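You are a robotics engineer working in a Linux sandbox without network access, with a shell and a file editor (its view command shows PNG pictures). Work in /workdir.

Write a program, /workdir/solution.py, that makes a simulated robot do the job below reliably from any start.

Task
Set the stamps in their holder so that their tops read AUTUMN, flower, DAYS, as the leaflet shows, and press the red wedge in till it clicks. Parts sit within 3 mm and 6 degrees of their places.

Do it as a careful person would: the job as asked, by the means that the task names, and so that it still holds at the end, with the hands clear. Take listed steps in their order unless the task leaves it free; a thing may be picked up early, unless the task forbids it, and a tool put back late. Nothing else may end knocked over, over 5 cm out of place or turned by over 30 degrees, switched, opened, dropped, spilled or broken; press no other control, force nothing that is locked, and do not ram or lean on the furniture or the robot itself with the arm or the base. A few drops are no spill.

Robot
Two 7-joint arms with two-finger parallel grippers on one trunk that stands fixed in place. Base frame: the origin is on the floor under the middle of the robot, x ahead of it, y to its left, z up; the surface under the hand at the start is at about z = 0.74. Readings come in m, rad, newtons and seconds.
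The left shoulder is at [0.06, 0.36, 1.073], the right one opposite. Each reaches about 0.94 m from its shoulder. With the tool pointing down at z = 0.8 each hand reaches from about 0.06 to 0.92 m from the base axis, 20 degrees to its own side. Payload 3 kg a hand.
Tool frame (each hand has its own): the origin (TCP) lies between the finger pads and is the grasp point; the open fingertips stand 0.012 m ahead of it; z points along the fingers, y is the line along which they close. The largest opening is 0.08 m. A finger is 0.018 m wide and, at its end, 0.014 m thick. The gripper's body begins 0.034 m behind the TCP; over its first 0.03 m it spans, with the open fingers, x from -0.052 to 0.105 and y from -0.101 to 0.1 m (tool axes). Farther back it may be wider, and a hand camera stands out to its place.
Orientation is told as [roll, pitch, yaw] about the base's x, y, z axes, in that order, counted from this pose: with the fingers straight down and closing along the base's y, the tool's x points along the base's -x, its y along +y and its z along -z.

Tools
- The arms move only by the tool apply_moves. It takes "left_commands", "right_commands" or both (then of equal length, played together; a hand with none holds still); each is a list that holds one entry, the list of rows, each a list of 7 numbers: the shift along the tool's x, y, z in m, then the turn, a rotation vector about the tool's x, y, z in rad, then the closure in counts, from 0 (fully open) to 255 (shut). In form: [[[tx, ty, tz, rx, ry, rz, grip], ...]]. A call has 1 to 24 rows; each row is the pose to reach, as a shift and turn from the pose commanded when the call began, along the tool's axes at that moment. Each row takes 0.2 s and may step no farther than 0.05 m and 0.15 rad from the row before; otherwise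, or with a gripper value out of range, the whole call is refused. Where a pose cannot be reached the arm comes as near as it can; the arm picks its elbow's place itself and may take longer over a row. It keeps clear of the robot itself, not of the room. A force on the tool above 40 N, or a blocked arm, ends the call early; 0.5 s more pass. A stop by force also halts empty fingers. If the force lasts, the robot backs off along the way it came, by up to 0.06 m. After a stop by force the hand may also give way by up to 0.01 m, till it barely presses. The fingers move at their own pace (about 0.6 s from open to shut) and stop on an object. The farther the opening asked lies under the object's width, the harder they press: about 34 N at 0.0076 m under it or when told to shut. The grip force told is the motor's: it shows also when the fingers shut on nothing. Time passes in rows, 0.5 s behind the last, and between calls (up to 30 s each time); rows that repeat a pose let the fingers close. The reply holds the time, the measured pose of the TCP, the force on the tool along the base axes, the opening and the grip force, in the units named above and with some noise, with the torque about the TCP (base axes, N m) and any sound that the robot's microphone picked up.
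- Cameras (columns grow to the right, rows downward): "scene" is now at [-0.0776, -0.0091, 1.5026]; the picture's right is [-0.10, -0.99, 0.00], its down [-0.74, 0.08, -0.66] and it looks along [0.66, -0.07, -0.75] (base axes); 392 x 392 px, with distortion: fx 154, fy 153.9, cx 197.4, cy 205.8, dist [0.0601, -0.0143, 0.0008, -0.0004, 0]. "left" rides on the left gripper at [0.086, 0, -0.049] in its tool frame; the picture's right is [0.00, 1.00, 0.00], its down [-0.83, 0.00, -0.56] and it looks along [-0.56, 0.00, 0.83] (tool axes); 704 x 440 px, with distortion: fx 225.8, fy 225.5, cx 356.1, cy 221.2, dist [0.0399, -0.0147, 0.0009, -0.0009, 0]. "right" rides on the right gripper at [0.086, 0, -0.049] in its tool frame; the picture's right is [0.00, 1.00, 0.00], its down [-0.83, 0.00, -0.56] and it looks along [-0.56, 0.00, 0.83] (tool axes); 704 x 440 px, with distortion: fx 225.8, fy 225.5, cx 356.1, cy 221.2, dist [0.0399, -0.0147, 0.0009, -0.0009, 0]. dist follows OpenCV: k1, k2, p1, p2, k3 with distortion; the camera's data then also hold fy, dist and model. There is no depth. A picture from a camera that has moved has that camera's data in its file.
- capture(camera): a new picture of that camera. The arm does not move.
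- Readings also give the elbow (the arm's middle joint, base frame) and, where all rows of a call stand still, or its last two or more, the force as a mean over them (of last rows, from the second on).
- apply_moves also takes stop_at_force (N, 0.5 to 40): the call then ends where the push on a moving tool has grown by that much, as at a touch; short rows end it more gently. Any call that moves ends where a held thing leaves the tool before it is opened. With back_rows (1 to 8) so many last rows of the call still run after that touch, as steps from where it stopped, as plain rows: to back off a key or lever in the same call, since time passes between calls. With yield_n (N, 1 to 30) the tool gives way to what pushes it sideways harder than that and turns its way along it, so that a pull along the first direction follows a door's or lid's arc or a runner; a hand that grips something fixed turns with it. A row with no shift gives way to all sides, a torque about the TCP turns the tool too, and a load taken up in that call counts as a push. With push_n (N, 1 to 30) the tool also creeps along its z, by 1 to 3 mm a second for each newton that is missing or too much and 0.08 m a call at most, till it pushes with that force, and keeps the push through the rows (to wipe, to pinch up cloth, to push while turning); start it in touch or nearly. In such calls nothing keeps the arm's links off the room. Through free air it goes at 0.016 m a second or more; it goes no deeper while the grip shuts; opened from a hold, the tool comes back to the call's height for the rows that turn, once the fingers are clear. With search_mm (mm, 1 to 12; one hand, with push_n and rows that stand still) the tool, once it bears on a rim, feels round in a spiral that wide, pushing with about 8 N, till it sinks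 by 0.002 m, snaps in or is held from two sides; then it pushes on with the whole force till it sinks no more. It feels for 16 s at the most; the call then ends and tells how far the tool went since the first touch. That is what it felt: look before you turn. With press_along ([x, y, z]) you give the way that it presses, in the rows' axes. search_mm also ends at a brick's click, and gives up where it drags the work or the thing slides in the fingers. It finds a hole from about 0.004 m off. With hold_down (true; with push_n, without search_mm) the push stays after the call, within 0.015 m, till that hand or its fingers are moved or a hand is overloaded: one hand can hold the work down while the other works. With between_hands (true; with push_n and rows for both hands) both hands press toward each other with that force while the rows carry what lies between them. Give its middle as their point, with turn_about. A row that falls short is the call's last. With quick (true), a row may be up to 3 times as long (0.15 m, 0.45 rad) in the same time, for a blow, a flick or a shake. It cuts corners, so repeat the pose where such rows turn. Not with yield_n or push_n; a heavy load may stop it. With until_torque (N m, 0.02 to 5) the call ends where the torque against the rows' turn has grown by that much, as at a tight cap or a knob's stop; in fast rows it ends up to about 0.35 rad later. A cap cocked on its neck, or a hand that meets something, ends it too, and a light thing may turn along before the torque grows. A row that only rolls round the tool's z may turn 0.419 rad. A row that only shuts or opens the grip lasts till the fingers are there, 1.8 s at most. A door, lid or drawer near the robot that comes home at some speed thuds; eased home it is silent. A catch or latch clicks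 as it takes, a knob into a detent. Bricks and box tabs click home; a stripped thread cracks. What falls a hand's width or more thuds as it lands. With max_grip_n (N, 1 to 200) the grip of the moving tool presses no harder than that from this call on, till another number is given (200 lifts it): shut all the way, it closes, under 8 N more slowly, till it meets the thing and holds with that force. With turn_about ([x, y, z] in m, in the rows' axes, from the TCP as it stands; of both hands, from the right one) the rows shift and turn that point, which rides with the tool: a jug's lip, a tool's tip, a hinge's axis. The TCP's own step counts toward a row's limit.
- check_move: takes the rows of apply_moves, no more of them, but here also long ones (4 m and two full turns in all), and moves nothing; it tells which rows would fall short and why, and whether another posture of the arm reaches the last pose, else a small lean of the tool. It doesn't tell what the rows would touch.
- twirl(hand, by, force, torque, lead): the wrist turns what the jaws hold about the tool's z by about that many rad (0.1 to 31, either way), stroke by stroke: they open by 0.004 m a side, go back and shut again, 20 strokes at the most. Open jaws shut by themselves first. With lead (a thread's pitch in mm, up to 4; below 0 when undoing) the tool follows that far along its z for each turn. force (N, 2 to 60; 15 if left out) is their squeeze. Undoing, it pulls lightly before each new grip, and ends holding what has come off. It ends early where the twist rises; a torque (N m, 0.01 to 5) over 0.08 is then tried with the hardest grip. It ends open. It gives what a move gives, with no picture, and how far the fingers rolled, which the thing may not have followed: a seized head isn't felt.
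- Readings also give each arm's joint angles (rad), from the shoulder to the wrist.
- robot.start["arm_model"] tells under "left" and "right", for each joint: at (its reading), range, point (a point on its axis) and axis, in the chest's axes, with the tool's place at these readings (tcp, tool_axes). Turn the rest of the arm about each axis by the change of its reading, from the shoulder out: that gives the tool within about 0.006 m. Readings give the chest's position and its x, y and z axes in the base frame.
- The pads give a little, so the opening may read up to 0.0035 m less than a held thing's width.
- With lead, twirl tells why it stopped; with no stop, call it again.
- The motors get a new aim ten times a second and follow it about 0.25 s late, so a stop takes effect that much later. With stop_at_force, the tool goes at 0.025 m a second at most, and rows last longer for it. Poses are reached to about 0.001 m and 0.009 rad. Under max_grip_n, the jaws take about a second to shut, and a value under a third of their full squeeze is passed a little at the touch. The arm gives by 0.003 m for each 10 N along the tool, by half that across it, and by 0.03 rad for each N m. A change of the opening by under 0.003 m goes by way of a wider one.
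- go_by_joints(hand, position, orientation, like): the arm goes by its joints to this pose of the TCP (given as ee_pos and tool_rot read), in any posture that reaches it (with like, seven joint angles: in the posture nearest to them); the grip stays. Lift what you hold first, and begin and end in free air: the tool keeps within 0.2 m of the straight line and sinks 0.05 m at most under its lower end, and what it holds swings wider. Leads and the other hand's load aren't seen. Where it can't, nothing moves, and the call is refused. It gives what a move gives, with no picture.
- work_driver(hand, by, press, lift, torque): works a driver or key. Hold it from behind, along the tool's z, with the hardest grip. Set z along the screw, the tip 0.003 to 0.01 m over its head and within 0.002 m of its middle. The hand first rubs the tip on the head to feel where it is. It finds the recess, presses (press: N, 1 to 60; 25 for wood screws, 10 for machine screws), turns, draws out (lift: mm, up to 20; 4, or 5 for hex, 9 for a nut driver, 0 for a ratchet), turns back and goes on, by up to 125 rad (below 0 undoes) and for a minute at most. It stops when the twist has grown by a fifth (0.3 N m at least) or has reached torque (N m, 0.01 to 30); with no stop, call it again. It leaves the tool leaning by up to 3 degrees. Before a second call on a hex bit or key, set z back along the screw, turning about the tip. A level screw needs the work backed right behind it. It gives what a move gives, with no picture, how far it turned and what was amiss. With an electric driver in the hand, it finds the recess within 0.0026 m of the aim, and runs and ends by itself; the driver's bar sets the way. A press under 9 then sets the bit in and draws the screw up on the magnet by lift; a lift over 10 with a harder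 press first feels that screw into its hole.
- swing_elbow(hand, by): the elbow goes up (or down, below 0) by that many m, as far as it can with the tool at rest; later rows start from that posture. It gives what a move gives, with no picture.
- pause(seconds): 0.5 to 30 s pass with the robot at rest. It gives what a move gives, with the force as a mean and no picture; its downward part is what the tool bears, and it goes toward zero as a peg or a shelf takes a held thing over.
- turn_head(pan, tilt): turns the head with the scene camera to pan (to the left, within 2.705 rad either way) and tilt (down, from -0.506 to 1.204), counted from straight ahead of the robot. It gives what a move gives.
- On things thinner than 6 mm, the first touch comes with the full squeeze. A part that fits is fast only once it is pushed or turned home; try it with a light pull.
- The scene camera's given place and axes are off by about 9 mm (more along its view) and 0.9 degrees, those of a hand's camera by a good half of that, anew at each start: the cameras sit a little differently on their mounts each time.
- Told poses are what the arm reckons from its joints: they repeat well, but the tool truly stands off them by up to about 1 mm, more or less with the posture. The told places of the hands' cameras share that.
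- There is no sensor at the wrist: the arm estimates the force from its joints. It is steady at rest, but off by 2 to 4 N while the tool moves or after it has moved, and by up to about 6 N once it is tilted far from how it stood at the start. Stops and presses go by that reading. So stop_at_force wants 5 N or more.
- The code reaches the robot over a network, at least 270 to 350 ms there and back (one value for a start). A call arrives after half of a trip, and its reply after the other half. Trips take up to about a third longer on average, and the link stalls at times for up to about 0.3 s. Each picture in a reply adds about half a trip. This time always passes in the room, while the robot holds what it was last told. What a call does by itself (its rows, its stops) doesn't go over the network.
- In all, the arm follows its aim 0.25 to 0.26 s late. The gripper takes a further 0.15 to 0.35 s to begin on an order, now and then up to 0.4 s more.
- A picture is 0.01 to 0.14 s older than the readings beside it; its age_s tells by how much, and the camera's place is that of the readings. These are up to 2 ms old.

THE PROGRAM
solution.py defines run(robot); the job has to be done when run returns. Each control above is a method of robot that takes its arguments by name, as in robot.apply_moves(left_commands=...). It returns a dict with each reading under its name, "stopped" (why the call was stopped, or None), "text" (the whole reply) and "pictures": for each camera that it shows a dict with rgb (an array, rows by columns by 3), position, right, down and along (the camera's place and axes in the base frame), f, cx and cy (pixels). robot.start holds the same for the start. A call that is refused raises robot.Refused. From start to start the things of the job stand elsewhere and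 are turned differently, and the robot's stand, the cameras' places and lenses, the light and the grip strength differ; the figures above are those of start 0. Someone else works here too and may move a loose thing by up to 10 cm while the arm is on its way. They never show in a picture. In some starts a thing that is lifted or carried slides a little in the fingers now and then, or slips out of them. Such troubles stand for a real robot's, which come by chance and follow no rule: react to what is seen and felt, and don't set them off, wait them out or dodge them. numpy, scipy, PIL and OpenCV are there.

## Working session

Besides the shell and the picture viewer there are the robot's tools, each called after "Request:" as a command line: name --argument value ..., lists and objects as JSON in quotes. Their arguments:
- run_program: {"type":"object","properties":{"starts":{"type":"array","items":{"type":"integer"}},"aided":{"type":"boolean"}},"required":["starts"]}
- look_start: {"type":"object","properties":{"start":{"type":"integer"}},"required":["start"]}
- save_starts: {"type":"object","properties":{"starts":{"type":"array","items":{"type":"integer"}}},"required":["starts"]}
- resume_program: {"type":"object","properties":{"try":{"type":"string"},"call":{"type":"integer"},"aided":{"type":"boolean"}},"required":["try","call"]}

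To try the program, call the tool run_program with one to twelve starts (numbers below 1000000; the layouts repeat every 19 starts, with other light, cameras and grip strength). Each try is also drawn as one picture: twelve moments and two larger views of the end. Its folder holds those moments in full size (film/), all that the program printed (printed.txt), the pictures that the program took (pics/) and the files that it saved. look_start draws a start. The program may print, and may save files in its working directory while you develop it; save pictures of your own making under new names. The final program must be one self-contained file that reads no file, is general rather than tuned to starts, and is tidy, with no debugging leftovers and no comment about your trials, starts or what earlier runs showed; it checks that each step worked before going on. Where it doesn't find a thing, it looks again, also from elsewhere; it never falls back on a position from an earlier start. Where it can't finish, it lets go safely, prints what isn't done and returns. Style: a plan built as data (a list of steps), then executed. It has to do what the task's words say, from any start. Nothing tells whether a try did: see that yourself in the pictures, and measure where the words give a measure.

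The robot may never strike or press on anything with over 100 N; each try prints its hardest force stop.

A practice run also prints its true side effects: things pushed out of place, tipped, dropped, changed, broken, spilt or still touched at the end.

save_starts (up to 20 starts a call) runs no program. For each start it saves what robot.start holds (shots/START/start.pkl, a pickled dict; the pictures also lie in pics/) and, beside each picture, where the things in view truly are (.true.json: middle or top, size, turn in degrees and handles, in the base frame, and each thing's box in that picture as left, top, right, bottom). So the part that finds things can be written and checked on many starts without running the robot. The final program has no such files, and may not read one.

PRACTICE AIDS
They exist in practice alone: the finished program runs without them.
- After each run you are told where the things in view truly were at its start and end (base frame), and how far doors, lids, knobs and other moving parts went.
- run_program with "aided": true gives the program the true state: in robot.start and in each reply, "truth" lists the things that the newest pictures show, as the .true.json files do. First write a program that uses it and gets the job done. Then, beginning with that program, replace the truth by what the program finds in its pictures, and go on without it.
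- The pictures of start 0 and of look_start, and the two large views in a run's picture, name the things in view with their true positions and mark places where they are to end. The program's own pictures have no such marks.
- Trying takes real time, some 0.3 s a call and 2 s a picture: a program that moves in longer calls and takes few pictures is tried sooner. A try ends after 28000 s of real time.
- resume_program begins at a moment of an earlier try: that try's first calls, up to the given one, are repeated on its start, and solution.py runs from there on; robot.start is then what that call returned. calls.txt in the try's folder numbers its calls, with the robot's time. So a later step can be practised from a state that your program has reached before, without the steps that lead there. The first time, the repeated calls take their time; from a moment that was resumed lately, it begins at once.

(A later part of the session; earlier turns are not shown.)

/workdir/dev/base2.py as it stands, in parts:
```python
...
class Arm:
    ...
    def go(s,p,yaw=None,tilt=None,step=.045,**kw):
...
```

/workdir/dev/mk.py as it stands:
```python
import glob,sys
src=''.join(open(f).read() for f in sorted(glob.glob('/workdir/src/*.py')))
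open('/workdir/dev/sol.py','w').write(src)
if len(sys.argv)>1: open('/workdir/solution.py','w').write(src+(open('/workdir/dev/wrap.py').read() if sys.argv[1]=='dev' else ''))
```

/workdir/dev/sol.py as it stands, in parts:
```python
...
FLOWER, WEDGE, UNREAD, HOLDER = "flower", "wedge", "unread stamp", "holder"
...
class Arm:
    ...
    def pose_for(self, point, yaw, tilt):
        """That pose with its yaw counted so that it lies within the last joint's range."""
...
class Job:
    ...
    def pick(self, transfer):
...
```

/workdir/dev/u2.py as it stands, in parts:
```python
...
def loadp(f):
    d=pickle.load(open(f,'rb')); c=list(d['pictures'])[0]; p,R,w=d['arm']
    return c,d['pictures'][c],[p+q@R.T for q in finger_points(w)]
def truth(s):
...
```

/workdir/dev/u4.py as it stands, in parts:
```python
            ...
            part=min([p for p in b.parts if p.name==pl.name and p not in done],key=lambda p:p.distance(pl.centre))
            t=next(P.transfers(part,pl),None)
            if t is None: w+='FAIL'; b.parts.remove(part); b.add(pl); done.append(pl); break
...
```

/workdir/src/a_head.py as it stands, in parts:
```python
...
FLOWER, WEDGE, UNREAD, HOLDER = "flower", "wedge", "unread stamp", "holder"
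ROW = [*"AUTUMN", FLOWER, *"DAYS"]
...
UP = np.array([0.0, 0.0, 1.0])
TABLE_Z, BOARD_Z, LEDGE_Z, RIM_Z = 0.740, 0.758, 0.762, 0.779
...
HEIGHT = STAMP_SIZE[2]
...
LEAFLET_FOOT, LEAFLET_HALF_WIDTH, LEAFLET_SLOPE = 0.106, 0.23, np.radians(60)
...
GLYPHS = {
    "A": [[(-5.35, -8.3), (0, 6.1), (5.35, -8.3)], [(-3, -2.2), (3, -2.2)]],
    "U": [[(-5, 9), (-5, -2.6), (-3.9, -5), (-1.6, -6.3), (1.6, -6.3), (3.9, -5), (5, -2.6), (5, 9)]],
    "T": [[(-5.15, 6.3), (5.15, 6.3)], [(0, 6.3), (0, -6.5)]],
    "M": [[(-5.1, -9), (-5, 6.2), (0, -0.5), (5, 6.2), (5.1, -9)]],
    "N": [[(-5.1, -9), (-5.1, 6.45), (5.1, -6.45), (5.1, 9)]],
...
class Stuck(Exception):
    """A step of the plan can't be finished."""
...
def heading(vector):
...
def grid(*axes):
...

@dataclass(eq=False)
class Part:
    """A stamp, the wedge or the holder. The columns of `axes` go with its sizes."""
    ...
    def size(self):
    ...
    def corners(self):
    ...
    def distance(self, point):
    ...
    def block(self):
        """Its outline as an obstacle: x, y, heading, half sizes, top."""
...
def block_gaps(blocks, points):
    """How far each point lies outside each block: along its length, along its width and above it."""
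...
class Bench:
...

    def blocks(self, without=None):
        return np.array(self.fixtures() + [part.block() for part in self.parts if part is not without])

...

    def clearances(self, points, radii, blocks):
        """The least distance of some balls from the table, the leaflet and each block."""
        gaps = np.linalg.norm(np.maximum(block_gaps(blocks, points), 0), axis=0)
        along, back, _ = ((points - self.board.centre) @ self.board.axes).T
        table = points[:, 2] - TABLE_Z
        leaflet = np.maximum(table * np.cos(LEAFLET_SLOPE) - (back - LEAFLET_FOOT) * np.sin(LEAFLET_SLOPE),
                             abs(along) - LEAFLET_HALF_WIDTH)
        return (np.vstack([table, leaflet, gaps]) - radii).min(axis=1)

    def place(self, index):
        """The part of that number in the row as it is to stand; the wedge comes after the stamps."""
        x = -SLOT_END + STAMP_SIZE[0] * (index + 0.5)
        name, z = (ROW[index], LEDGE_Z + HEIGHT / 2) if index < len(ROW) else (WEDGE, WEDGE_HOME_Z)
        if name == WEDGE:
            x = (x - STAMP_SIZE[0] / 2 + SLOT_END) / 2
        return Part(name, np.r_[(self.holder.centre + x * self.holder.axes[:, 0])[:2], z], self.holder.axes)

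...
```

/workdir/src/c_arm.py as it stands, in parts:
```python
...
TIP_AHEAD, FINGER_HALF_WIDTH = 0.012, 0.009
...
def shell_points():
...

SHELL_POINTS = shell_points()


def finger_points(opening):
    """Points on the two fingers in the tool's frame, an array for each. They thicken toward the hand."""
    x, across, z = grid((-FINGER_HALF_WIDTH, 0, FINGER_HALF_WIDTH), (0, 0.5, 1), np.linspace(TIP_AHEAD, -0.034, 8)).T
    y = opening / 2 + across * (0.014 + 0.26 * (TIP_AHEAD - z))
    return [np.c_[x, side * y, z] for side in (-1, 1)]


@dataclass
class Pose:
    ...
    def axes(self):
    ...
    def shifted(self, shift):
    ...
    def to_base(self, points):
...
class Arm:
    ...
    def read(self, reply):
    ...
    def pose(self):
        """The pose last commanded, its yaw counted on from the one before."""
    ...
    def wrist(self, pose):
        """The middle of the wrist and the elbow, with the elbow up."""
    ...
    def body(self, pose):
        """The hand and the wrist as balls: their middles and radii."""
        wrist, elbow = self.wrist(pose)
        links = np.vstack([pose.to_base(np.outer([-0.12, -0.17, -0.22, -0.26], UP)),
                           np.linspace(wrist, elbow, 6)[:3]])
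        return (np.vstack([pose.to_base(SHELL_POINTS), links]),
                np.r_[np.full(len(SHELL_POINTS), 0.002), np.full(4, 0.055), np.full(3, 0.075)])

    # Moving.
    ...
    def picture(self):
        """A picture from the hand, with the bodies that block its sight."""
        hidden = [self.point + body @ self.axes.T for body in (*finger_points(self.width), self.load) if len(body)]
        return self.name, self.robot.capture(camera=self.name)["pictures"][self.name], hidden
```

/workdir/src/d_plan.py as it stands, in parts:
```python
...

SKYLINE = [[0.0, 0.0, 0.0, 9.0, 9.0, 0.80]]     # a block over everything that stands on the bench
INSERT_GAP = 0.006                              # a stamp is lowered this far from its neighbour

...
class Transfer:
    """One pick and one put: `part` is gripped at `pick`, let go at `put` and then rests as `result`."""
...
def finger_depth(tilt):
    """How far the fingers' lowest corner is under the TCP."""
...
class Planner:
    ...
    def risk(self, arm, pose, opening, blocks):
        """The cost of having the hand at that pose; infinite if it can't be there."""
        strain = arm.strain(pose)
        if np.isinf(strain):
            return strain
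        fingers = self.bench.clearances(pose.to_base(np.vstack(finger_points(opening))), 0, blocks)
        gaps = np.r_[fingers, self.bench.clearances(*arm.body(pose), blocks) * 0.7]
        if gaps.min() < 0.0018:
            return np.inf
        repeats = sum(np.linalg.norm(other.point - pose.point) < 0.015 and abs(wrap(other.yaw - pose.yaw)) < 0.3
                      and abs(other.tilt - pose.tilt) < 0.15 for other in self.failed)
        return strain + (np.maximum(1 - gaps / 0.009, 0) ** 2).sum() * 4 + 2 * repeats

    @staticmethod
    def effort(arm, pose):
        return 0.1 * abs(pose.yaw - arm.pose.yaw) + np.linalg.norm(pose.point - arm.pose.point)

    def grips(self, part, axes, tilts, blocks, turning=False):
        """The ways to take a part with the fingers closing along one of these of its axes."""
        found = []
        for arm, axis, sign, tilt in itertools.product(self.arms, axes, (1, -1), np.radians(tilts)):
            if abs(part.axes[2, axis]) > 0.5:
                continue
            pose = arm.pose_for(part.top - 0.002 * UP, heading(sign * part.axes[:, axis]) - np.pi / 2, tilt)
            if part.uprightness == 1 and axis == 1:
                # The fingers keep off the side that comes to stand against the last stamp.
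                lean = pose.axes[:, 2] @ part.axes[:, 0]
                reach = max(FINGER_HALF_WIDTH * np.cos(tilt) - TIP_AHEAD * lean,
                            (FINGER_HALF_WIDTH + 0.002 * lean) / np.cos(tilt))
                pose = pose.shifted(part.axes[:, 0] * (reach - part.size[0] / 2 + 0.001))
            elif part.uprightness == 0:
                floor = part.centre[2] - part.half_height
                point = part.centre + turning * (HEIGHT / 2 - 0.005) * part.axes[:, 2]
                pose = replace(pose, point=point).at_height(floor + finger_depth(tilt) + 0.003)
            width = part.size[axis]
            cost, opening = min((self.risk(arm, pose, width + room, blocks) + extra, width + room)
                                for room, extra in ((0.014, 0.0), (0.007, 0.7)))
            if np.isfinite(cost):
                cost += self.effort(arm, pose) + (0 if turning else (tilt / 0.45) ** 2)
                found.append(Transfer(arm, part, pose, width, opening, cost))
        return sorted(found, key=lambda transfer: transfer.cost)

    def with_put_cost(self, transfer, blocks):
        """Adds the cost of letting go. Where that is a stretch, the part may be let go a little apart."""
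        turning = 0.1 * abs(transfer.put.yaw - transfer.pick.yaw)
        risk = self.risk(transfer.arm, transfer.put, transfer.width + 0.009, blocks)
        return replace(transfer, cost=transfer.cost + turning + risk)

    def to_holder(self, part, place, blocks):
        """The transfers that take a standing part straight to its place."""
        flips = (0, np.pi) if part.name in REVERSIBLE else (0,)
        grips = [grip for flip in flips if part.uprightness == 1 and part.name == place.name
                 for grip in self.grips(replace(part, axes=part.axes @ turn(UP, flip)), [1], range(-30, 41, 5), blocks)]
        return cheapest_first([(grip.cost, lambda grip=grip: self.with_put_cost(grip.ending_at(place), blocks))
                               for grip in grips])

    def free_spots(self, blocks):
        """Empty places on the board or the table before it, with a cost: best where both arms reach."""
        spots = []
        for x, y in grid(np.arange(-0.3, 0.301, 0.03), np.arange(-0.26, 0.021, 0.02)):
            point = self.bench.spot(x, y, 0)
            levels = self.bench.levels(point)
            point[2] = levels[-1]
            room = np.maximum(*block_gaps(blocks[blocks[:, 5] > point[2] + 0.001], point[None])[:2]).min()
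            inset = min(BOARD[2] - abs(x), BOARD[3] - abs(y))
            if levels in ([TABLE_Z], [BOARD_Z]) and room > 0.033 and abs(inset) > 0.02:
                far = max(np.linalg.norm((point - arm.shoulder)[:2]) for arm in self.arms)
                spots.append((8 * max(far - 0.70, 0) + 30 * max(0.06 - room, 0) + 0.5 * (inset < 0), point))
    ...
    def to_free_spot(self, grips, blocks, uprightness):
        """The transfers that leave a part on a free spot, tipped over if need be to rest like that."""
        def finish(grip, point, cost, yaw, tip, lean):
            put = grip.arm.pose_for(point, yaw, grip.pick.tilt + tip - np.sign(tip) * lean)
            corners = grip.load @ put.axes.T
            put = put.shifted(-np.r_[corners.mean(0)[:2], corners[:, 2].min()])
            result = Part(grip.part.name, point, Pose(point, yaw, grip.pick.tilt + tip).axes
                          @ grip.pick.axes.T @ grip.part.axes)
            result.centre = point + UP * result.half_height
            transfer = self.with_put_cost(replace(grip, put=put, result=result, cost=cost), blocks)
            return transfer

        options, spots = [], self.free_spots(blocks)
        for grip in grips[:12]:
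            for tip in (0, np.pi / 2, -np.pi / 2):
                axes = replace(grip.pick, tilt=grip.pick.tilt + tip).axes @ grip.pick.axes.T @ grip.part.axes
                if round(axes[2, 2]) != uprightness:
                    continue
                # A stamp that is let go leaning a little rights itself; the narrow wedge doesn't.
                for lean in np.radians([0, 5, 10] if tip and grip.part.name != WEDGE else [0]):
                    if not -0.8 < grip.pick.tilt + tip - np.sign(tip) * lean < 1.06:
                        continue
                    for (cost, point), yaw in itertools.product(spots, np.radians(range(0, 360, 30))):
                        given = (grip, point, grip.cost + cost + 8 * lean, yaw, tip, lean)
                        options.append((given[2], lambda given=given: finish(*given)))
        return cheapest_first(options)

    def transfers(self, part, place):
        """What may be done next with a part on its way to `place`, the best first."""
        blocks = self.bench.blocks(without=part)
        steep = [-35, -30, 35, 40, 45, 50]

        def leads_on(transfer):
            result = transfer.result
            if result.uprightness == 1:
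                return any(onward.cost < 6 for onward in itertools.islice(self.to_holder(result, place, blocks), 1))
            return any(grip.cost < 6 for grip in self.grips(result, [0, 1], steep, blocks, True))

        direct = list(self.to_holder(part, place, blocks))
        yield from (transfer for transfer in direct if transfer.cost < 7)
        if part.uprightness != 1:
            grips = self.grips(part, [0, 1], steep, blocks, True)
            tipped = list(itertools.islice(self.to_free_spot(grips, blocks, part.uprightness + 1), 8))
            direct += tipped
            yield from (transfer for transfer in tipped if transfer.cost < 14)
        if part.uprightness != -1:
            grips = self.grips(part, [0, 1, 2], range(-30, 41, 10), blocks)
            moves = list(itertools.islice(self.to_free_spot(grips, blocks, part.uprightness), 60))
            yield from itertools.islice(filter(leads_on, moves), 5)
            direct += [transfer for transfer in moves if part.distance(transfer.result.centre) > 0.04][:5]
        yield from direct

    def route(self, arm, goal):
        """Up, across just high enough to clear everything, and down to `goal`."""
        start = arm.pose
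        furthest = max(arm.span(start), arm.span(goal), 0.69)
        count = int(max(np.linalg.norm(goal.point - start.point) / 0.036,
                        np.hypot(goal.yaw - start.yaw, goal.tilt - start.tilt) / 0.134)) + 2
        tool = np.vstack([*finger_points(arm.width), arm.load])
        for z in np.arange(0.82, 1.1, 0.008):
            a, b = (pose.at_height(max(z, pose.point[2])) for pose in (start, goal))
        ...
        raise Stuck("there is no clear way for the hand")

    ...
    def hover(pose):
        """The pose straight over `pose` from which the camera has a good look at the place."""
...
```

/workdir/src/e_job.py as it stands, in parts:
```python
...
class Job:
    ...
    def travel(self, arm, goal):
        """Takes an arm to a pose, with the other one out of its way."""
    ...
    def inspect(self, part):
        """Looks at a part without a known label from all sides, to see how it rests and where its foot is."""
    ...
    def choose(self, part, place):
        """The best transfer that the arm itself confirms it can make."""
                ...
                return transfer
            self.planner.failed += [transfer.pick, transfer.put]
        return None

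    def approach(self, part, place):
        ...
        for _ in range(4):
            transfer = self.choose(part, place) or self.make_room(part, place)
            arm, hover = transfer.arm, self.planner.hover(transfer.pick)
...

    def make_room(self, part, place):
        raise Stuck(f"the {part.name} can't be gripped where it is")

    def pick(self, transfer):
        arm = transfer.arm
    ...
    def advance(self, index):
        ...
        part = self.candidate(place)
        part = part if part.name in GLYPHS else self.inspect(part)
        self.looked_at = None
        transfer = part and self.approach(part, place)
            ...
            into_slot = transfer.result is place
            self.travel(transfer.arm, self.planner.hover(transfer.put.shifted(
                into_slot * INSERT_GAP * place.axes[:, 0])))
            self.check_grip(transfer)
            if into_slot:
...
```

```bash
cd /workdir && python3 - <<'E'
s=open('src/d_plan.py').read()
a=s.index("    def transfers(self"); b=s.index("    def route(self")
s=s[:a]+'''    def transfers(self, part, place):
        """What may be done next with a part on its way to `place`, the best first.

        A standing part goes to the holder, any other is tipped up. Where that is awkward or
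        can't be done, the part is first moved to a spot from which it can.
        """
        blocks = self.bench.blocks(without=part)
        if part.uprightness == 1:
            forward = self.to_holder(part, place, blocks)
        else:
            forward = self.to_free_spot(self.grips(part, [0, 1], STEEP, blocks, True), blocks, part.uprightness + 1)
        ranked = [(transfer.cost, transfer) for transfer in itertools.islice(forward, 10)]
        yield from (transfer for cost, transfer in ranked if cost < 5)
        ranked = [(cost, transfer) for cost, transfer in ranked if cost >= 5]
        grips, good = self.grips(part, [0, 1, 2], range(-30, 41, 10), blocks), 0
        for transfer in itertools.islice(self.to_free_spot(grips, blocks, part.uprightness), 80):
            if part.uprightness == 1:
                onward = [then.cost for then in itertools.islice(self.to_holder(transfer.result, place, blocks), 1)]
            else:
                onward = [then.cost + 2 for then in self.grips(transfer.result, [0, 1], STEEP, blocks, True)]
            ranked.append((transfer.cost + min(onward, default=20) + 1.5, transfer))
            good += min(onward, default=20) < 6
            if good == 5:
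                break
        yield from (transfer for _, transfer in sorted(ranked, key=lambda entry: entry[0]))

'''+s[b:]
s=s.replace('''INSERT_GAP = 0.006 ''','''STEEP = [-35, -30, 35, 40, 45, 50]              # tilts in degrees for a grip that is to tip a part up
INSERT_GAP = 0.006 ''')
s=s.replace('''            elif part.uprightness == 0:
                floor''','''            elif part.uprightness == 0:
                if turning and pose.axes[:, 2] @ part.axes[:, 2] > 0:
                    continue
                floor''')
s=s.replace('''            put = put.shifted(-np.r_[corners.mean(0)[:2], corners[:, 2].min()])
''','''            put = put.shifted(-np.r_[corners.mean(0)[:2], min(corners[:, 2].min(), -finger_depth(put.tilt) - 0.003)])
''').replace('''            transfer = self.with_put_cost(replace(grip, put=put, result=result, cost=cost), blocks)
            return transfer
''','''            return self.with_put_cost(replace(grip, put=put, result=result, cost=cost), blocks)
''').replace("options.append((given[2], lambda","options.append((given[2] + 0.3 + bool(tip), lambda")
s=s.replace('''        """Adds the cost of letting go. Where that is a stretch, the part may be let go a little apart."""''','''        """Adds the cost of turning the hand and of letting go.""" '''.rstrip())
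s=s.replace('''        fingers = self.bench.clearances(pose''','''        blocks = blocks[np.hypot(*(blocks[:, :2] - pose.point[:2]).T) - np.hypot(*blocks[:, 3:5].T) < 0.14 + 0.2 * abs(pose.tilt)]
        fingers = self.bench.clearances(pose''')
s=s.replace("SKYLINE = [[0.0, 0.0, 0.0, 9.0, 9.0, 0.80]]     # a block","SKYLINE = np.array([[0, 0, 0, 9, 9, 0.80]])     # a block")
s=s.replace("np.vstack(finger_points(opening))","finger_points(opening)").replace("np.vstack([*finger_points(arm.width), arm.load])","np.vstack([finger_points(arm.width), arm.load])")
open('src/d_plan.py','w').write(s)
s=open('src/a_head.py').read()
a=s.index("    def clearances("); b=s.index("    def place(")
s=s[:a]+'''    def clearances(self, points, radii, blocks):
        """The least distance of some balls from the table, the leaflet and, if it is small, each block."""
        along, back, _ = ((points - self.board.centre) @ self.board.axes).T
        radii, table = np.broadcast_to(radii, len(points)), points[:, 2] - TABLE_Z
        leaflet = np.maximum(table * np.cos(LEAFLET_SLOPE) - (back - LEAFLET_FOOT) * np.sin(LEAFLET_SLOPE),
                             abs(along) - LEAFLET_HALF_WIDTH)
        low = table - radii < 0.075
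        gaps = np.sqrt(sum(np.maximum(gap, 0) ** 2 for gap in block_gaps(blocks, points[low]))) - radii[low]
        return np.concatenate([((table, leaflet) - radii).min(axis=1), gaps.min(axis=1, initial=1.0)])

'''+s[b:]
open('src/a_head.py','w').write(s)
s=open('src/c_arm.py').read()
a=s.index("SHELL_POINTS = shell"); b=s.index("@dataclass\nclass Pose")
s=s[:a]+'''SHELL_POINTS = shell_points()
FINGER_GRID = grid((-1, 1), (-FINGER_HALF_WIDTH, 0, FINGER_HALF_WIDTH), (0, 0.5, 1), np.linspace(TIP_AHEAD, -0.034, 8))


def finger_points(opening):
    """Points on one finger and then the other, in the tool's frame. They thicken toward the hand."""
    side, x, across, z = FINGER_GRID.T
    return np.column_stack([x, side * (opening / 2 + across * (0.014 + 0.26 * (TIP_AHEAD - z))), z])


'''+s[b:]
s=s.replace("hidden = [self.point + body @ self.axes.T for body in (*finger_points(self.width), self.load) if len(body)]","bodies = [*np.split(finger_points(self.width), 2), self.load]\n        hidden = [self.point + body @ self.axes.T for body in bodies if len(body)]")
s=s.replace('''        wrist, elbow = self.wrist(pose)
        links = np.vstack([pose.to_base(np.outer([-0.12, -0.17, -0.22, -0.26], UP)),
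                           np.linspace(wrist, elbow, 6)[:3]])
        return (np.vstack([pose.to_base(SHELL_POINTS), links]),
                np.r_[np.full(len(SHELL_POINTS), 0.002), np.full(4, 0.055), np.full(3, 0.075)])
''','''        wrist, elbow = self.wrist(pose)
        points = [pose.to_base(SHELL_POINTS), pose.to_base(np.outer([-0.12, -0.17, -0.22, -0.26], UP)),
                  wrist + np.outer([0.0, 0.2, 0.4], elbow - wrist)]
        return np.vstack(points), np.repeat([0.002, 0.055, 0.075], [len(group) for group in points])
''')
open('src/c_arm.py','w').write(s)
s=open('dev/u2.py').read(); s=s.replace("for q in finger_points(w)","for q in np.split(finger_points(w),2)"); open('dev/u2.py','w').write(s)
E
python3 dev/mk.py; export OMP_NUM_THREADS=1 OPENBLAS_NUM_THREADS=1; (timeout 500 python3 -u dev/u4.py 0 0 1 2 3 4 5 6 7 8 > /tmp/o1 2>&1 &  timeout 500 python3 -u dev/u4.py 0 9 10 11 12 13 14 15 16 17 18 > /tmp/o2 2>&1; wait); cat /tmp/o1 /tmp/o2
```

```text
0 A:~r0(1)l0(4) U:~r30(3)l0(3) T:l0(4) U:r0(5) M:~l0(1)l0(4) N:r-5(6) f:~r0(4)^r45>-45(2)r0(4) D:^r35>-45(5)r0(4) A:r0(3) Y:~r-10(1)r0(3) S:r0(3) w:r0(2) 13s
1 A:~r-10(2)~l0(1)l0(3) U:~r0(1)l0(3) T:r-5(6) U:l0(5) M:r0(4) N:r0(4) f:r0(4) D:r0(4) A:r0(3) Y:r0(3) S:~l-20(4)r0(3) w:r0(2) 5s
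2 A:l0(4) U:l0(3) T:^r35>-45(6)~l0(1)l0(3) U:~r0(1)l0(3) M:l0(3) N:l0(3) f:~l0(1)l0(3) D:l0(3) A:l0(3) Y:l0(3) S:l0(3) w:l0(3) 7s
3 A:l0(4) U:~r0(1)l0(4) T:l0(6) U:~r-10(4)^r-30>60(3)l-5(5) M:^l-30>60(3)~l0(1)l-10(6) N:l-15(7) f:l-20(9) D:~l-30(4)r-25(11) A:~l0(1)r-20(8) Y:~r0(1)r-15(7) S:r-10(7) w:r-5(3) 109s
4 A:l0(3) U:~r-20(2)l0(3) T:~r-10(1)l0(3) U:~r0(1)l0(3) M:l0(3) N:r-5(5) f:l0(4) D:l0(4) A:l0(5) Y:r0(4) S:~r-20(2)r0(3) w:r0(2) 5s
5 A:~r10(1)~r0(1)l-20(7) U:~r0(1)l-25(9) T:r-25(12) U:~r0(1)r-25(11) M:~l0(1)r-10(8) N:r-5(6) f:~r-20(3)r0(5) D:r0(4) A:r0(4) Y:~r0(1)r0(4) S:r0(4) w:r-20(5) 78s
6 A:l0(3) U:~l-20(1)l0(3) T:l0(3) U:~r0(1)l0(3) M:l0(5) N:l0(3) f:~r0(1)l0(3) D:~r-10(2)l0(3) A:~l0(0)l0(4) Y:~r-10(1)l0(4) S:^l-30>60(3)l0(4) w:r0(2) 4s
7 A:~l0(1)l0(3) U:l0(5) T:l0(5) U:~l0(1)l0(3) M:l5(5) N:l0(4) f:l0(3) D:~l0(1)l0(3) A:~l0(4)^l40>-45(3)l0(4) Y:l0(5) S:~l0(1)l0(4) w:^r-30>60(3)r0(2) 10s
8 A:~l0(1)l0(3) U:~r0(1)l0(3) T:l0(4) U:~r0(1)l0(4) M:l0(6) N:r0(4) f:r0(3) D:r0(5) A:~l0(1)r0(3) Y:r0(5) S:r0(3) w:~r-20(1)r0(2) 6s
9 A:~l-10(1)l0(3) U:r0(3) T:~r-10(1)r0(3) U:r0(3) M:l0(5) N:~l0(0)r0(3) f:r0(3) D:~l0(1)r0(4) A:~l0(1)r0(4) Y:r0(3) S:r0(3) w:r0(1) 10s
10 A:l0(4) U:l0(4) T:l0(4) U:~r-10(1)l0(3) M:l0(3) N:l0(3) f:^r-30>60(3)l0(3) D:l0(3) A:l0(3) Y:l0(4) S:l0(5) w:l-5(2) 3s
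11 A:l0(4) U:l0(7) T:~l0(1)~l0(1)~l0(1)~l0(1)~l0(1) U:~l0(1)l30(10) M:l0(4) N:l0(4) f:~r0(1)l0(3) D:~l0(1)l0(4) A:~l0(1)l0(4) Y:r-5(5) S:l0(5) w:r0(2) 59s
12 A:l0(3) U:l0(3) T:l0(3) U:~r0(1)l0(3) M:l0(3) N:l0(3) f:l0(4) D:~l-10(1)l0(3) A:l0(3) Y:l0(3) S:~l-10(2)l0(3) w:l0(2) 4s
13 A:l0(3) U:l0(3) T:~r0(1)l0(3) U:l0(3) M:~l-10(1)l0(3) N:l0(3) f:l0(3) D:l0(3) A:~l0(1)l0(3) Y:r0(3) S:r0(3) w:r0(2) 4s
14 A:l0(3) U:~l-10(1)l0(3) T:l0(4) U:l0(5) M:l0(4) N:l0(3) f:FAIL D:l0(3) A:l0(3) Y:^l-30>60(3)~l0(1)l0(3) S:r0(4) w:l0(2) 4s
15 A:l0(3) U:l0(3) T:l0(5) U:r0(5) M:l0(3) N:r0(3) f:r0(3) D:r0(3) A:l0(4) Y:r0(3) S:r0(3) w:r0(2) 2s
16 A:l0(3) U:r0(5) T:r0(4) U:l0(4) M:l0(3) N:l0(3) f:l0(5) D:~l0(0)r0(3) A:l0(3) Y:r0(4) S:r0(3) w:~r-10(1)r0(2) 4s
17 A:l0(3) U:r0(4) T:r0(5) U:r0(4) M:l0(5) N:l0(3) f:r0(3) D:~l0(1)l0(3) A:~l0(0)r0(3) Y:r0(3) S:r0(4) w:r0(2) 2s
18 A:l-25(8) U:l0(5) T:l0(5) U:~r0(1)l-5(6) M:l-10(7) N:l-15(7) f:^r35>-45(6)l-20(9) D:r-25(11) A:~l0(1)r-20(8) Y:r-15(7) S:r-10(8) w:r-5(3) 75s
```

```bash
cd /workdir && python3 - <<'E'
s=open('src/d_plan.py').read()
a=s.index("    def grips(self"); b=s.index("    def with_put_cost")
s=s[:a]+'''    @staticmethod
    def grip_points(part, axis, pose, tipping):
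        """Where on the part the TCP may go with the hand turned as in `pose`, each with a cost."""
        if part.uprightness:
            shift = 0.0
            if part.uprightness == 1 and axis == 1:
                # The fingers keep off the side that comes to stand against the stamp before.
                lean = pose.axes[:, 2] @ part.axes[:, 0]
                shift = 0.001 - part.size[0] / 2 + max(FINGER_HALF_WIDTH * np.cos(pose.tilt) - TIP_AHEAD * lean,
                                                       (FINGER_HALF_WIDTH + 0.002 * lean) / np.cos(pose.tilt))
            return [(0.0, part.top - 0.002 * UP + shift * part.axes[:, 0])]
        middle = np.r_[part.centre[:2], part.centre[2] - part.half_height + finger_depth(pose.tilt) + 0.003]
        if tipping:
            from_the_top = pose.axes[:, 2] @ part.axes[:, 2] < 0
            return [(0.0, middle + (HEIGHT / 2 - 0.005) * part.axes[:, 2])] * int(from_the_top)
        aside = np.cross(UP, part.axes[:, axis]) * (0.005 if axis == 2 else 0.012)
        return [(0.0, middle), (0.5, middle + aside), (0.5, middle - aside)]

    def grips(self, part, axes, tilts, blocks, tipping=False):
        """The ways to take a part with the fingers closing along one of these of its axes, best first."""
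        found = []
        level_axes = [axis for axis in axes if abs(part.axes[2, axis]) < 0.5]
        for arm, axis, sign, tilt in itertools.product(self.arms, level_axes, (1, -1), np.radians(tilts)):
            turned = arm.pose_for(part.centre, heading(sign * part.axes[:, axis]) - np.pi / 2, tilt)
            for cost, point in self.grip_points(part, axis, turned, tipping):
                pose, width = replace(turned, point=point), part.size[axis]
                risk, opening = self.risk(arm, pose, width + 0.014, blocks), width + 0.014
                if risk > 0.7:
                    risk, opening = min((risk, opening), (self.risk(arm, pose, width + 0.007, blocks) + 0.7, width + 0.007))
                cost += risk + self.effort(arm, pose) + (0 if tipping else (tilt / 0.45) ** 2)
                found += [Transfer(arm, part, pose, width, opening, cost)] if np.isfinite(cost) else []
        return sorted(found, key=lambda transfer: transfer.cost)

    def grip_cost(self, part, axes, blocks):
        return min((grip.cost for grip in self.grips(part, axes, MILD, blocks)), default=np.inf)

    def obstacle(self, part, place, movable):
        """The one of the movable parts that keeps the fingers from `part` or from its place, if any."""
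        for target, axes, allowance in ((place, [1], 2.5), (part, [0, 1, 2], 6.0)):
            for other in sorted(movable, key=lambda other: other.distance(target.centre)):
                if other is not part and other.distance(target.centre) < 0.06:
                    cleared = self.grip_cost(target, axes, self.bench.blocks(part, other))
                    if self.grip_cost(target, axes, self.bench.blocks(part)) > cleared + allowance:
                        return other
        return None

'''+s[b:]
s=s.replace("[1], range(-30, 41, 5), blocks)]","[1], MILD, blocks)]")
s=s.replace('''STEEP = [-35''','''MILD = [-30, -25, -20, -10, 0, 10, 20, 25, 30]  # tilts in degrees for a plain grip
STEEP = [-35''')
a=s.index("    def transfers(self"); b=s.index("    def route(self")
s=s[:a]+'''    def forward(self, part, place, blocks):
        """The transfers that make headway: a standing part goes to the holder, any other is tipped up."""
        if part.uprightness == 1:
            return self.to_holder(part, place, blocks)
        return self.to_free_spot(self.grips(part, [0, 1], STEEP, blocks, True), blocks, part.uprightness + 1)

    def transfers(self, part, place):
        """What may be done next with a part, the best first. Without a `place` it is just put aside.

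        Where going forward is awkward or can't be done, it is first moved to a spot from which it can.
        """
        blocks = self.bench.blocks(part)
        ranked, fair = [], 5.0
        if place:
            ranked = [(transfer.cost, transfer) for transfer in itertools.islice(self.forward(part, place, blocks), 10)]
            fair = min(self.grip_cost(place, [1], blocks), 15) + 2.5 if part.uprightness == 1 else fair
            yield from (transfer for cost, transfer in ranked if cost < fair)
            ranked = [(cost, transfer) for cost, transfer in ranked if cost >= fair]
        moves = self.to_free_spot(self.grips(part, [0, 1, 2], MILD, blocks), blocks, part.uprightness)
        good = 0
        for transfer in itertools.islice(moves, 0, 160, 2):
            if not place:
                onward = [0.0]
            elif part.uprightness == 1:
                onward = [then.cost for then in itertools.islice(self.to_holder(transfer.result, place, blocks), 1)]
            else:
                onward = [then.cost + 2 for then in self.grips(transfer.result, [0, 1], STEEP, blocks, True)]
            ranked.append((transfer.cost + min(onward, default=30) + 1.5, transfer))
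            good += min(onward, default=30) < fair + 1
            if good == 4:
                break
        yield from (transfer for _, transfer in sorted(ranked, key=lambda entry: entry[0]))

'''+s[b:]
open('src/d_plan.py','w').write(s)
s=open('src/a_head.py').read()
s=s.replace("def blocks(self, without=None):","def blocks(self, *without):").replace("if part is not without])","if part not in without])")
open('src/a_head.py','w').write(s)
s=open('src/e_job.py').read()
s=s.replace('''    def make_room(self, part, place):
        raise Stuck(f"the {part.name} can't be gripped where it is")

''','').replace("self.choose(part, place) or self.make_room(part, place)","self.choose(part, place)")
s=s.replace('''            self.planner.failed += [transfer.pick, transfer.put]
        return None
''','''            self.planner.failed += [transfer.pick, transfer.put]
        raise Stuck(f"there is no safe way to move the {part.name}")
''')
s=s.replace('''        part = part if part.name in GLYPHS else self.inspect(part)
''','''        movable = [other for other in self.bench.parts if other not in self.done and other.name in [*ROW, WEDGE, UNREAD]]
        obstacle = self.planner.obstacle(part, place, movable)
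        if obstacle:
            part, place = obstacle, None
        part = part if part.name in GLYPHS else self.inspect(part)
''').replace('''            self.travel(transfer.arm, self.planner.hover(transfer.put.shifted(
                into_slot * INSERT_GAP * place.axes[:, 0])))
''','''            self.travel(transfer.arm, self.planner.hover(transfer.put))
''')
open('src/e_job.py','w').write(s)
s=open('dev/u4.py').read()
s=s.replace("            t=next(P.transfers(part,pl),None)","            ob=P.obstacle(part,pl,[p for p in b.parts if p not in done and p.name in ROW+[WEDGE]])\n            if ob: part=ob; w+='['+ob.name+']'\n            t=next(P.transfers(part,None if ob else pl),None)")
open('dev/u4.py','w').write(s)
E
python3 dev/mk.py; export OMP_NUM_THREADS=1 OPENBLAS_NUM_THREADS=1; (timeout 400 python3 -u dev/u4.py 1 0 2 3 5 6 7 > /tmp/o1 2>&1 &  timeout 400 python3 -u dev/u4.py 1 10 11 14 18 1 8 > /tmp/o2 2>&1; wait); cat /tmp/o1 /tmp/o2; timeout 100 python3 -u dev/u4.py 0 14
```

```text
0 A:~r0(1)l0(4) U:~r-25(3)l0(4) T:l0(4) U:r0(5) M:~l0(1)l0(4) N:r-10(6) f:~r0(4)^r-35>55(3)r0(4) D:^r-30>60(3)r0(3) A:r0(3) Y:~r-10(1)r0(3) S:r0(3) w:r0(2) 6s
2 A:l0(4) U:l0(3) T:^r-30>60(3)l0(4) U:~r0(1)l0(3) M:l0(3) N:l0(3) f:~l0(1)l0(3) D:l0(3) A:l0(3) Y:l0(3) S:l0(3) w:l0(3) 1s
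3 A:l0(4) U:~r0(1)l0(5) T:l0(6) U:^r-30>60(3)l-10(6) M:^l35>-45(8)~l0(1)l-10(6) N:l-20(8) f:l-20(9) D:~l-30(4)r-25(11) A:~l0(1)r-20(8) Y:~r0(1)r-20(8) S:r-10(7) w:r-10(3) 6s
5 A:~r10(1)~r0(1)l-20(7) U:~r0(1)l-25(9) T:r-25(10) U:[flower]~r-25(3)r-20(8) M:~l0(1)r-10(7) N:r-10(6) f:r0(5) D:r0(4) A:r0(4) Y:~r0(1)r0(4) S:r0(4) w:r-20(5) 2s
6 A:l0(3) U:~l-20(1)l0(3) T:l0(3) U:~r0(1)l0(3) M:l0(5) N:l0(3) f:~r0(1)l0(3) D:~r-10(2)l0(3) A:~l0(0)l0(4) Y:~r-10(1)l0(4) S:^l35>-45(5)r0(5) w:r0(2) 6s
7 A:~l0(1)l0(3) U:l0(5) T:l0(5) U:~l0(1)l0(3) M:l0(5) N:l0(4) f:l0(3) D:~l0(1)l0(3) A:^l-30>60(3)l0(4) Y:l0(5) S:~l0(1)l0(4) w:~r0(5)^l-30>60(3)r0(2) 4s
10 A:l0(4) U:l0(4) T:l0(4) U:~r-10(1)l0(3) M:l0(3) N:l0(3) f:~r-10(5)^l-35>55(3)l0(3) D:l0(3) A:l0(3) Y:l0(4) S:l0(5) w:l0(2) 5s
11 A:l0(4) U:l0(7) T:[N]~l-10(1)l0(5) U:~l0(1)l0(3) M:l0(3) N:l0(3) f:~r0(1)l0(3) D:~l0(1)l0(3) A:~l0(1)l0(4) Y:r-10(6) S:l0(5) w:r0(2) 2s
14 A:l0(3) U:~l-10(1)l0(3) T:l0(4) U:l0(5) M:l0(4) N:l0(3) f:^l-30>60(5)l0(3) D:l0(3) A:l0(3) Y:^l35>-45(5)l0(4) S:r0(4) w:l0(2) 8s
18 A:l-25(8) U:l0(5) T:l0(5) U:~r0(1)l-10(6) M:l-10(7) N:l-20(8) f:^r-30>60(3)l-20(9) D:r-25(11) A:~l0(1)r-20(8) Y:r-20(8) S:r-10(8) w:r-10(4) 2s
1 A:~r-10(2)~l0(1)l0(3) U:~r0(1)l0(3) T:~r0(1)l0(3) U:l0(5) M:r0(4) N:r0(4) f:r0(4) D:r0(4) A:r0(3) Y:r0(3) S:~l-20(4)r0(3) w:r0(2) 2s
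8 A:~l0(1)l0(3) U:~r0(0)l0(4) T:l0(4) U:~r0(1)l0(4) M:l0(6) N:r0(4) f:r0(3) D:r0(5) A:~l0(1)r0(3) Y:r0(5) S:r0(3) w:~r-20(1)r0(2) 3s
14 A:l0(3) U:~l-10(1)l0(3) T:l0(4) U:l0(5) M:l0(4) N:l0(3) f:~l0(6)^r45>-45(3)l0(3) D:l0(3) A:l0(3) Y:^l-30>60(3)~l0(1)l0(3) S:r0(4) w:l0(2) 5s
```

```bash
cd /workdir && cat > dev/wrap.py <<'E'


# ---- development recorder
import pickle as _pk, traceback as _tb, time as _tm
_LOG = open("log.txt", "w"); _REC = []; _S = {"n": 0, "pic": 0, "truth": None, "clock": 0}
def _r(x, k=1000, d=1): return np.round(np.array(x, float) * k, d).tolist()
def _log(*a): _LOG.write(" ".join(map(str, a)) + "\n"); _LOG.flush()
def _nm(t): return "wedge" if "wedge" in t else "flower" if "flower" in t else "holder" if "holder" in t else t[7].upper()
def _d(p):
    s = f"{p.name} {_r(p.centre)} yaw {np.degrees(heading(p.axes[:, 0])):.0f} up {p.uprightness}"
    T = [t for t in _S["truth"] or [] if ("stamp" in t["name"] or "wedge" in t["name"]) and (("holder" in t["name"]) == (p.name == HOLDER))]
    if T:
        t = min(T, key=lambda t: np.linalg.norm(t["centre"] - p.centre))
        s += f" [true {_nm(t['name'])} err {_r(p.centre - t['centre'])} yaw {t['yaw']} tilt {t['tilt']}]"
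    return s
class _Rec:
    def __init__(s, r): s.r = r; s.start = r.start; s.Refused = r.Refused; _REC.append(("start", {}, s.strip(r.start)))
    def strip(s, rep):
        rep = dict(rep)
        if rep.get("truth"): _S["truth"] = rep["truth"]
        rep["pictures"] = {c: {k: v for k, v in p.items() if k != "rgb"} for c, p in (rep.get("pictures") or {}).items()}
        return rep
    def __getattr__(s, m):
        def call(**kw):
            rep = getattr(s.r, m)(**kw); _S["n"] += 1; _REC.append((m, kw, s.strip(rep)))
            if m == "apply_moves":
                h = "left" if "left_commands" in kw else "right"; rows = kw[h + "_commands"][0]
                ex = {k: str(v)[:90] for k, v in rep.items() if v and not k.startswith(("left_", "right_", "chest", "head", "truth", "text", "pictures", "clock", "stopped in", "stops so")) and "joints allow" not in k}
                if "as was asked" in (rep["stopped"] or ""): ex["stopped"] = "touch"
                _log(f"    #{_S['n']} {rep['clock']:.0f}s {h[0]} n{len(rows)}{' F' if 'stop_at_force' in kw else ''} p{_r(rep[h+'_ee_pos'])} r{_r(rep[h+'_tool_rot'], 57.3, 0)} f{rep[h+'_ft_force']} w{rep[h+'_width']*1000:.1f} q4,7={rep[h+'_joint angles'][3]},{rep[h+'_joint angles'][6]}", ex or "")
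            elif m == "capture": _S["pic"] += 1; _log(f"    #{_S['n']} pic {_S['pic']} {kw}")
            elif any("would fall short" in k for k in rep): _log(f"    #{_S['n']} CHECK", rep["text"][:200])
            return rep
        return call
def _trace(cls, name, after=None, before=None):
    f = getattr(cls, name)
    def g(self, *a, **k):
        if before: _log(before(self, *a))
        try: out = f(self, *a, **k)
        except Mishap as e: _log("  MISHAP in", name, e); raise
        if after: _log(after(self, out, *a))
        return out
    setattr(cls, name, g)
def _t(t): return f"{t.arm.name} pick {_r(t.pick.point)} {np.degrees(t.pick.yaw):.0f}/{np.degrees(t.pick.tilt):.0f} put {_r(t.put.point)} {np.degrees(t.put.yaw):.0f}/{np.degrees(t.put.tilt):.0f} w{t.width} cost {t.cost:.1f}"
_trace(Job, "advance", before=lambda s, i: f"ADVANCE {i} {(ROW + [WEDGE])[i]}")
_trace(Job, "choose", after=lambda s, t, p, pl: f"  choose {_d(p)} -> {'SLOT' if t.result is pl else 'spot'} {_t(t)}")
_trace(Job, "inspect", after=lambda s, o, p: f"  inspected {p.name} -> {o and _d(o)}")
_trace(Job, "take_stock", after=lambda s, o, v: "STOCK " + _d(s.bench.holder) + "\n" + "\n".join("   " + _d(p) for p in s.bench.parts))
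_trace(Job, "refit_holder", after=lambda s, o, *v: "  holder " + _d(s.bench.holder))
_trace(Job, "seated", after=lambda s, o, i: f"  seated {i}: {o and _d(o)}")
_run = run
def run(robot):
    t0 = _tm.time()
    try: _run(_Rec(robot))
    except Exception: _log(_tb.format_exc()); print(_tb.format_exc()[-600:])
    _log("END real", round(_tm.time() - t0), "cpu", round(_tm.process_time())); _pk.dump(_REC, open("rec.pkl", "wb"))
E
python3 dev/mk.py dev && python3 -c "import solution" && rm -f log.txt && ls runs/005_start1/pics | head -8
```

```text
000_left.json
000_left.png
000_right.json
000_right.png
000_scene.json
000_scene.png
006_left.json
006_left.png
```

Request:
run_program --starts '[1,0,18,7]' --aided true

```text
start 1: the program ran to its end; ended at 61 s after 43 calls; force stops 0; side effects: none; picture: runs/007_start1/film.png
truly, at the start (base frame, m): letter a stamp middle [0.557, 0.215, 0.776], turned 126.0 degrees; letter a stamp middle [0.814, -0.061, 0.776], turned -74.0 degrees; letter d stamp middle [0.671, 0.064, 0.776], turned -177.0 degrees; letter m stamp middle [0.644, -0.031, 0.776], turned -147.0 degrees; letter n stamp middle [0.696, -0.078, 0.776], turned -42.0 degrees; letter s stamp middle [0.823, 0.007, 0.776], turned 144.0 degrees; letter t stamp middle [0.794, -0.299, 0.776], turned 117.0 degrees; letter u stamp middle [0.653, -0.248, 0.776], turned 28.0 degrees; letter u stamp middle [0.533, -0.252, 0.776], turned 26.0 degrees; letter y stamp middle [0.555, -0.081, 0.776], turned -9.0 degrees; flower stamp middle [0.676, -0.357, 0.776], turned 115.0 degrees; locking wedge middle [0.586, 0.012, 0.776], turned 68.0 degrees; letter o stamp middle [0.58, 0.13, 0.776], turned -104.0 degrees; letter e stamp middle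 [0.635, 0.24, 0.776], turned -98.0 degrees; stamp project board middle [0.68, -0.02, 0.755], turned -90.0 degrees; stamp holder middle [0.755, -0.02, 0.768], turned -90.0 degrees
truly, at the end (base frame, m): letter a stamp middle [0.557, 0.215, 0.776], turned 126.0 degrees; letter a stamp middle [0.814, -0.061, 0.776], turned -74.0 degrees; letter d stamp middle [0.671, 0.064, 0.776], turned -177.0 degrees; letter m stamp middle [0.644, -0.031, 0.776], turned -147.0 degrees; letter n stamp middle [0.696, -0.078, 0.776], turned -42.0 degrees; letter s stamp middle [0.823, 0.007, 0.776], turned 144.0 degrees; letter t stamp middle [0.794, -0.299, 0.776], turned 117.0 degrees; letter u stamp middle [0.653, -0.248, 0.776], turned 28.0 degrees; letter u stamp middle [0.533, -0.252, 0.776], turned 26.0 degrees; letter y stamp middle [0.555, -0.081, 0.776], turned -9.0 degrees; flower stamp middle [0.676, -0.357, 0.776], turned 115.0 degrees; locking wedge middle [0.586, 0.012, 0.776], turned 68.0 degrees; letter r stamp middle [0.69, -0.17, 0.776], turned -81.0 degrees; stamp project board middle [0.68, -0.02, 0.755], turned -90.0 degrees; stamp holder middle [0.755, -0.02, 0.768], turned -90.0 degrees; letter o stamp middle [0.58, 0.13, 0.776], turned -104.0 degrees
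Stopped: there is no safe way to move the A. Not done: set stamp 1, A; set stamp 2, U; set stamp 3, T; set stamp 4, U; set stamp 5, M; set stamp 6, N; set stamp 7, flower; set stamp 8, D; set stamp 9, A; set stamp 10, Y; set stamp 11, S; press the wedge in; take the hands clear.

start 0: the program ran to its end; ended at 186 s after 111 calls; force stops 0; side effects: none; picture: runs/007_start0/film.png
truly, at the start (base frame, m): letter a stamp middle [0.78, 0.281, 0.776], turned 69.0 degrees; letter a stamp middle [0.565, 0.006, 0.776], turned 122.0 degrees; letter d stamp middle [0.468, -0.113, 0.749], turned 81.0 degrees; letter m stamp middle [0.771, 0.242, 0.776], turned 151.0 degrees; letter n stamp middle [0.826, -0.112, 0.776], turned 147.0 degrees; letter s stamp middle [0.785, -0.232, 0.776], turned -163.0 degrees; letter t stamp middle [0.612, -0.09, 0.776], turned -39.0 degrees; letter u stamp middle [0.844, -0.043, 0.776], turned 74.0 degrees; letter u stamp middle [0.785, -0.286, 0.776], turned -60.0 degrees; letter y stamp middle [0.818, -0.19, 0.776], turned 89.0 degrees; flower stamp middle [0.745, -0.389, 0.749], turned 80.0 degrees; locking wedge middle [0.663, -0.075, 0.776], turned -121.0 degrees; letter r stamp middle [0.69, -0.17, 0.776], turned -81.0 degrees; letter e stamp middle [0.635, 0.24, 0.776], turned -98.0 degrees; stamp project board middle [0.68, -0.02, 0.755], turned -90.0 degrees; stamp holder middle [0.755, -0.02, 0.768], turned -90.0 degrees
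truly, at the end (base frame, m): letter a stamp middle [0.755, 0.077, 0.78], turned -90.0 degrees; letter a stamp middle [0.54, 0.04, 0.776], turned -1.0 degrees; letter d stamp middle [0.468, -0.113, 0.749], turned 81.0 degrees; letter m stamp middle [0.771, 0.242, 0.776], turned 151.0 degrees; letter n stamp middle [0.826, -0.112, 0.776], turned 147.0 degrees; letter s stamp middle [0.785, -0.232, 0.776], turned -163.0 degrees; letter t stamp middle [0.612, -0.09, 0.776], turned -39.0 degrees; letter u stamp middle [0.844, -0.043, 0.776], turned 74.0 degrees; letter u stamp middle [0.785, -0.286, 0.776], turned -60.0 degrees; letter y stamp middle [0.818, -0.19, 0.776], turned 89.0 degrees; flower stamp middle [0.745, -0.389, 0.749], turned 80.0 degrees; locking wedge middle [0.663, -0.075, 0.776], turned -121.0 degrees; stamp holder middle [0.755, -0.02, 0.768], turned -90.0 degrees; stamp project board middle [0.68, -0.02, 0.755], turned -90.0 degrees; letter o stamp middle [0.58, 0.13, 0.776], turned -104.0 degrees; letter e stamp middle [0.635, 0.24, 0.776], turned -98.0 degrees
Stopped: there is no safe way to move the U. Not done: set stamp 2, U; set stamp 3, T; set stamp 4, U; set stamp 5, M; set stamp 6, N; set stamp 7, flower; set stamp 8, D; set stamp 9, A; set stamp 10, Y; set stamp 11, S; press the wedge in; take the hands clear.

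start 18: the program ran to its end; ended at 640 s after 376 calls; force stops 0; side effects: none; picture: runs/007_start18/film.png
truly, at the start (base frame, m): letter a stamp middle [0.809, 0.286, 0.776], turned -15.0 degrees; letter a stamp middle [0.856, 0.05, 0.776], turned -17.0 degrees; letter d stamp middle [0.65, -0.057, 0.776], turned -178.0 degrees; letter m stamp middle [0.684, -0.035, 0.776], turned -159.0 degrees; letter n stamp middle [0.688, 0.325, 0.776], turned -89.0 degrees; letter s stamp middle [0.605, 0.06, 0.776], turned 43.0 degrees; letter t stamp middle [0.594, -0.007, 0.776], turned 159.0 degrees; letter u stamp middle [0.765, -0.206, 0.776], turned 81.0 degrees; letter u stamp middle [0.672, 0.055, 0.776], turned 46.0 degrees; letter y stamp middle [0.608, -0.059, 0.776], turned -2.0 degrees; flower stamp middle [0.688, -0.382, 0.749], turned 134.0 degrees; locking wedge middle [0.786, -0.277, 0.776], turned -38.0 degrees; letter e stamp middle [0.685, 0.29, 0.776], turned -98.0 degrees; letter o stamp middle [0.63, 0.18, 0.776], turned -104.0 degrees; letter r stamp middle [0.74, -0.12, 0.776], turned -81.0 degrees; stamp project board middle [0.73, 0.03, 0.755], turned -90.0 degrees
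truly, at the end (base frame, m): letter a stamp middle [0.809, 0.286, 0.776], turned -15.0 degrees; letter a stamp middle [0.806, 0.128, 0.78], turned -90.0 degrees; letter d stamp middle [0.65, -0.057, 0.776], turned -178.0 degrees; letter m stamp middle [0.684, -0.035, 0.776], turned -159.0 degrees; letter n stamp middle [0.688, 0.325, 0.776], turned -89.0 degrees; letter s stamp middle [0.605, 0.06, 0.776], turned 43.0 degrees; letter t stamp middle [0.805, 0.092, 0.78], turned -90.0 degrees; letter u stamp middle [0.589, -0.148, 0.776], turned -90.0 degrees; letter u stamp middle [0.805, 0.11, 0.78], turned -90.0 degrees; letter y stamp middle [0.608, -0.059, 0.776], turned -2.0 degrees; flower stamp middle [0.688, -0.384, 0.749], turned -38.0 degrees; locking wedge middle [0.786, -0.277, 0.776], turned -38.0 degrees; letter r stamp middle [0.74, -0.12, 0.776], turned -81.0 degrees; stamp project board middle [0.73, 0.03, 0.755], turned -90.0 degrees; stamp holder middle [0.805, 0.031, 0.768], turned -90.0 degrees
Trying again: the spot to set the part down isn't free
Trying again: the spot to set the part down isn't free
Trying again: the spot to set the part down isn't free
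Trying again: the spot to set the part down isn't free
Trying again: the spot to set the part down isn't free
Trying again: the spot to set the part down isn't free
Trying again: the spot to set the part down isn't free
Trying again: the spot to set the part down isn't free
Trying again: the spot to set the part down isn't free
Stopped: the U won't stay in its place. Not done: set stamp 4, U; set stamp 5, M; set stamp 6, N; set stamp 7, flower; set stamp 8, D; set stamp 9, A; set stamp 10, Y; set stamp 11, S; press the wedge in; take the hands clear.

start 7: the program ran to its end; ended at 646 s after 402 calls; force stops 0; side effects: none; picture: runs/007_start7/film.png
truly, at the start (base frame, m): letter a stamp middle [0.714, 0.4, 0.776], turned 130.0 degrees; letter a stamp middle [0.473, 0.121, 0.749], turned 35.0 degrees; letter d stamp middle [0.736, 0.258, 0.776], turned 145.0 degrees; letter m stamp middle [0.797, 0.076, 0.776], turned -177.0 degrees; letter n stamp middle [0.597, 0.379, 0.776], turned 43.0 degrees; letter s stamp middle [0.684, 0.162, 0.776], turned 97.0 degrees; letter t stamp middle [0.486, -0.026, 0.758], turned -135.0 degrees; letter u stamp middle [0.567, 0.168, 0.776], turned 99.0 degrees; letter u stamp middle [0.609, 0.107, 0.776], turned 145.0 degrees; letter y stamp middle [0.653, 0.064, 0.776], turned 61.0 degrees; flower stamp middle [0.603, 0.153, 0.776], turned -170.0 degrees; locking wedge middle [0.557, -0.292, 0.746], turned -88.0 degrees; letter e stamp middle [0.635, 0.34, 0.776], turned -98.0 degrees; letter o stamp middle [0.58, 0.23, 0.776], turned -104.0 degrees; letter r stamp middle [0.69, -0.07, 0.776], turned -81.0 degrees; cloth middle [0.674, 0.583, 0.746], its own corners [[0.536, 0.685, 0.743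], [0.535, 0.478, 0.745], [0.825, 0.503, 0.741], [0.812, 0.641, 0.741]], 59% lying open
truly, at the end (base frame, m): letter a stamp middle [0.754, 0.177, 0.78], turned -90.0 degrees; letter a stamp middle [0.754, 0.032, 0.78], turned -90.0 degrees; letter d stamp middle [0.755, 0.05, 0.78], turned -90.0 degrees; letter m stamp middle [0.754, 0.105, 0.78], turned -90.0 degrees; letter n stamp middle [0.755, 0.087, 0.78], turned 90.0 degrees; letter s stamp middle [0.755, -0.005, 0.78], turned -88.0 degrees; letter t stamp middle [0.754, 0.141, 0.78], turned -90.0 degrees; letter u stamp middle [0.754, 0.159, 0.78], turned -90.0 degrees; letter u stamp middle [0.755, 0.123, 0.78], turned -90.0 degrees; letter y stamp middle [0.755, 0.014, 0.78], turned -90.0 degrees; flower stamp middle [0.755, 0.068, 0.78], turned -90.0 degrees; locking wedge middle [0.754, -0.021, 0.783], turned -88.0 degrees; letter e stamp middle [0.635, 0.34, 0.776], turned -98.0 degrees; letter o stamp middle [0.58, 0.23, 0.776], turned -104.0 degrees; cloth middle [0.674, 0.583, 0.746], its own corners [[0.536, 0.685, 0.743], [0.535, 0.478, 0.745], [0.825, 0.503, 0.741], [0.812, 0.641, 0.741]], 59% lying open
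The stamps are set and the wedge has clicked.
```

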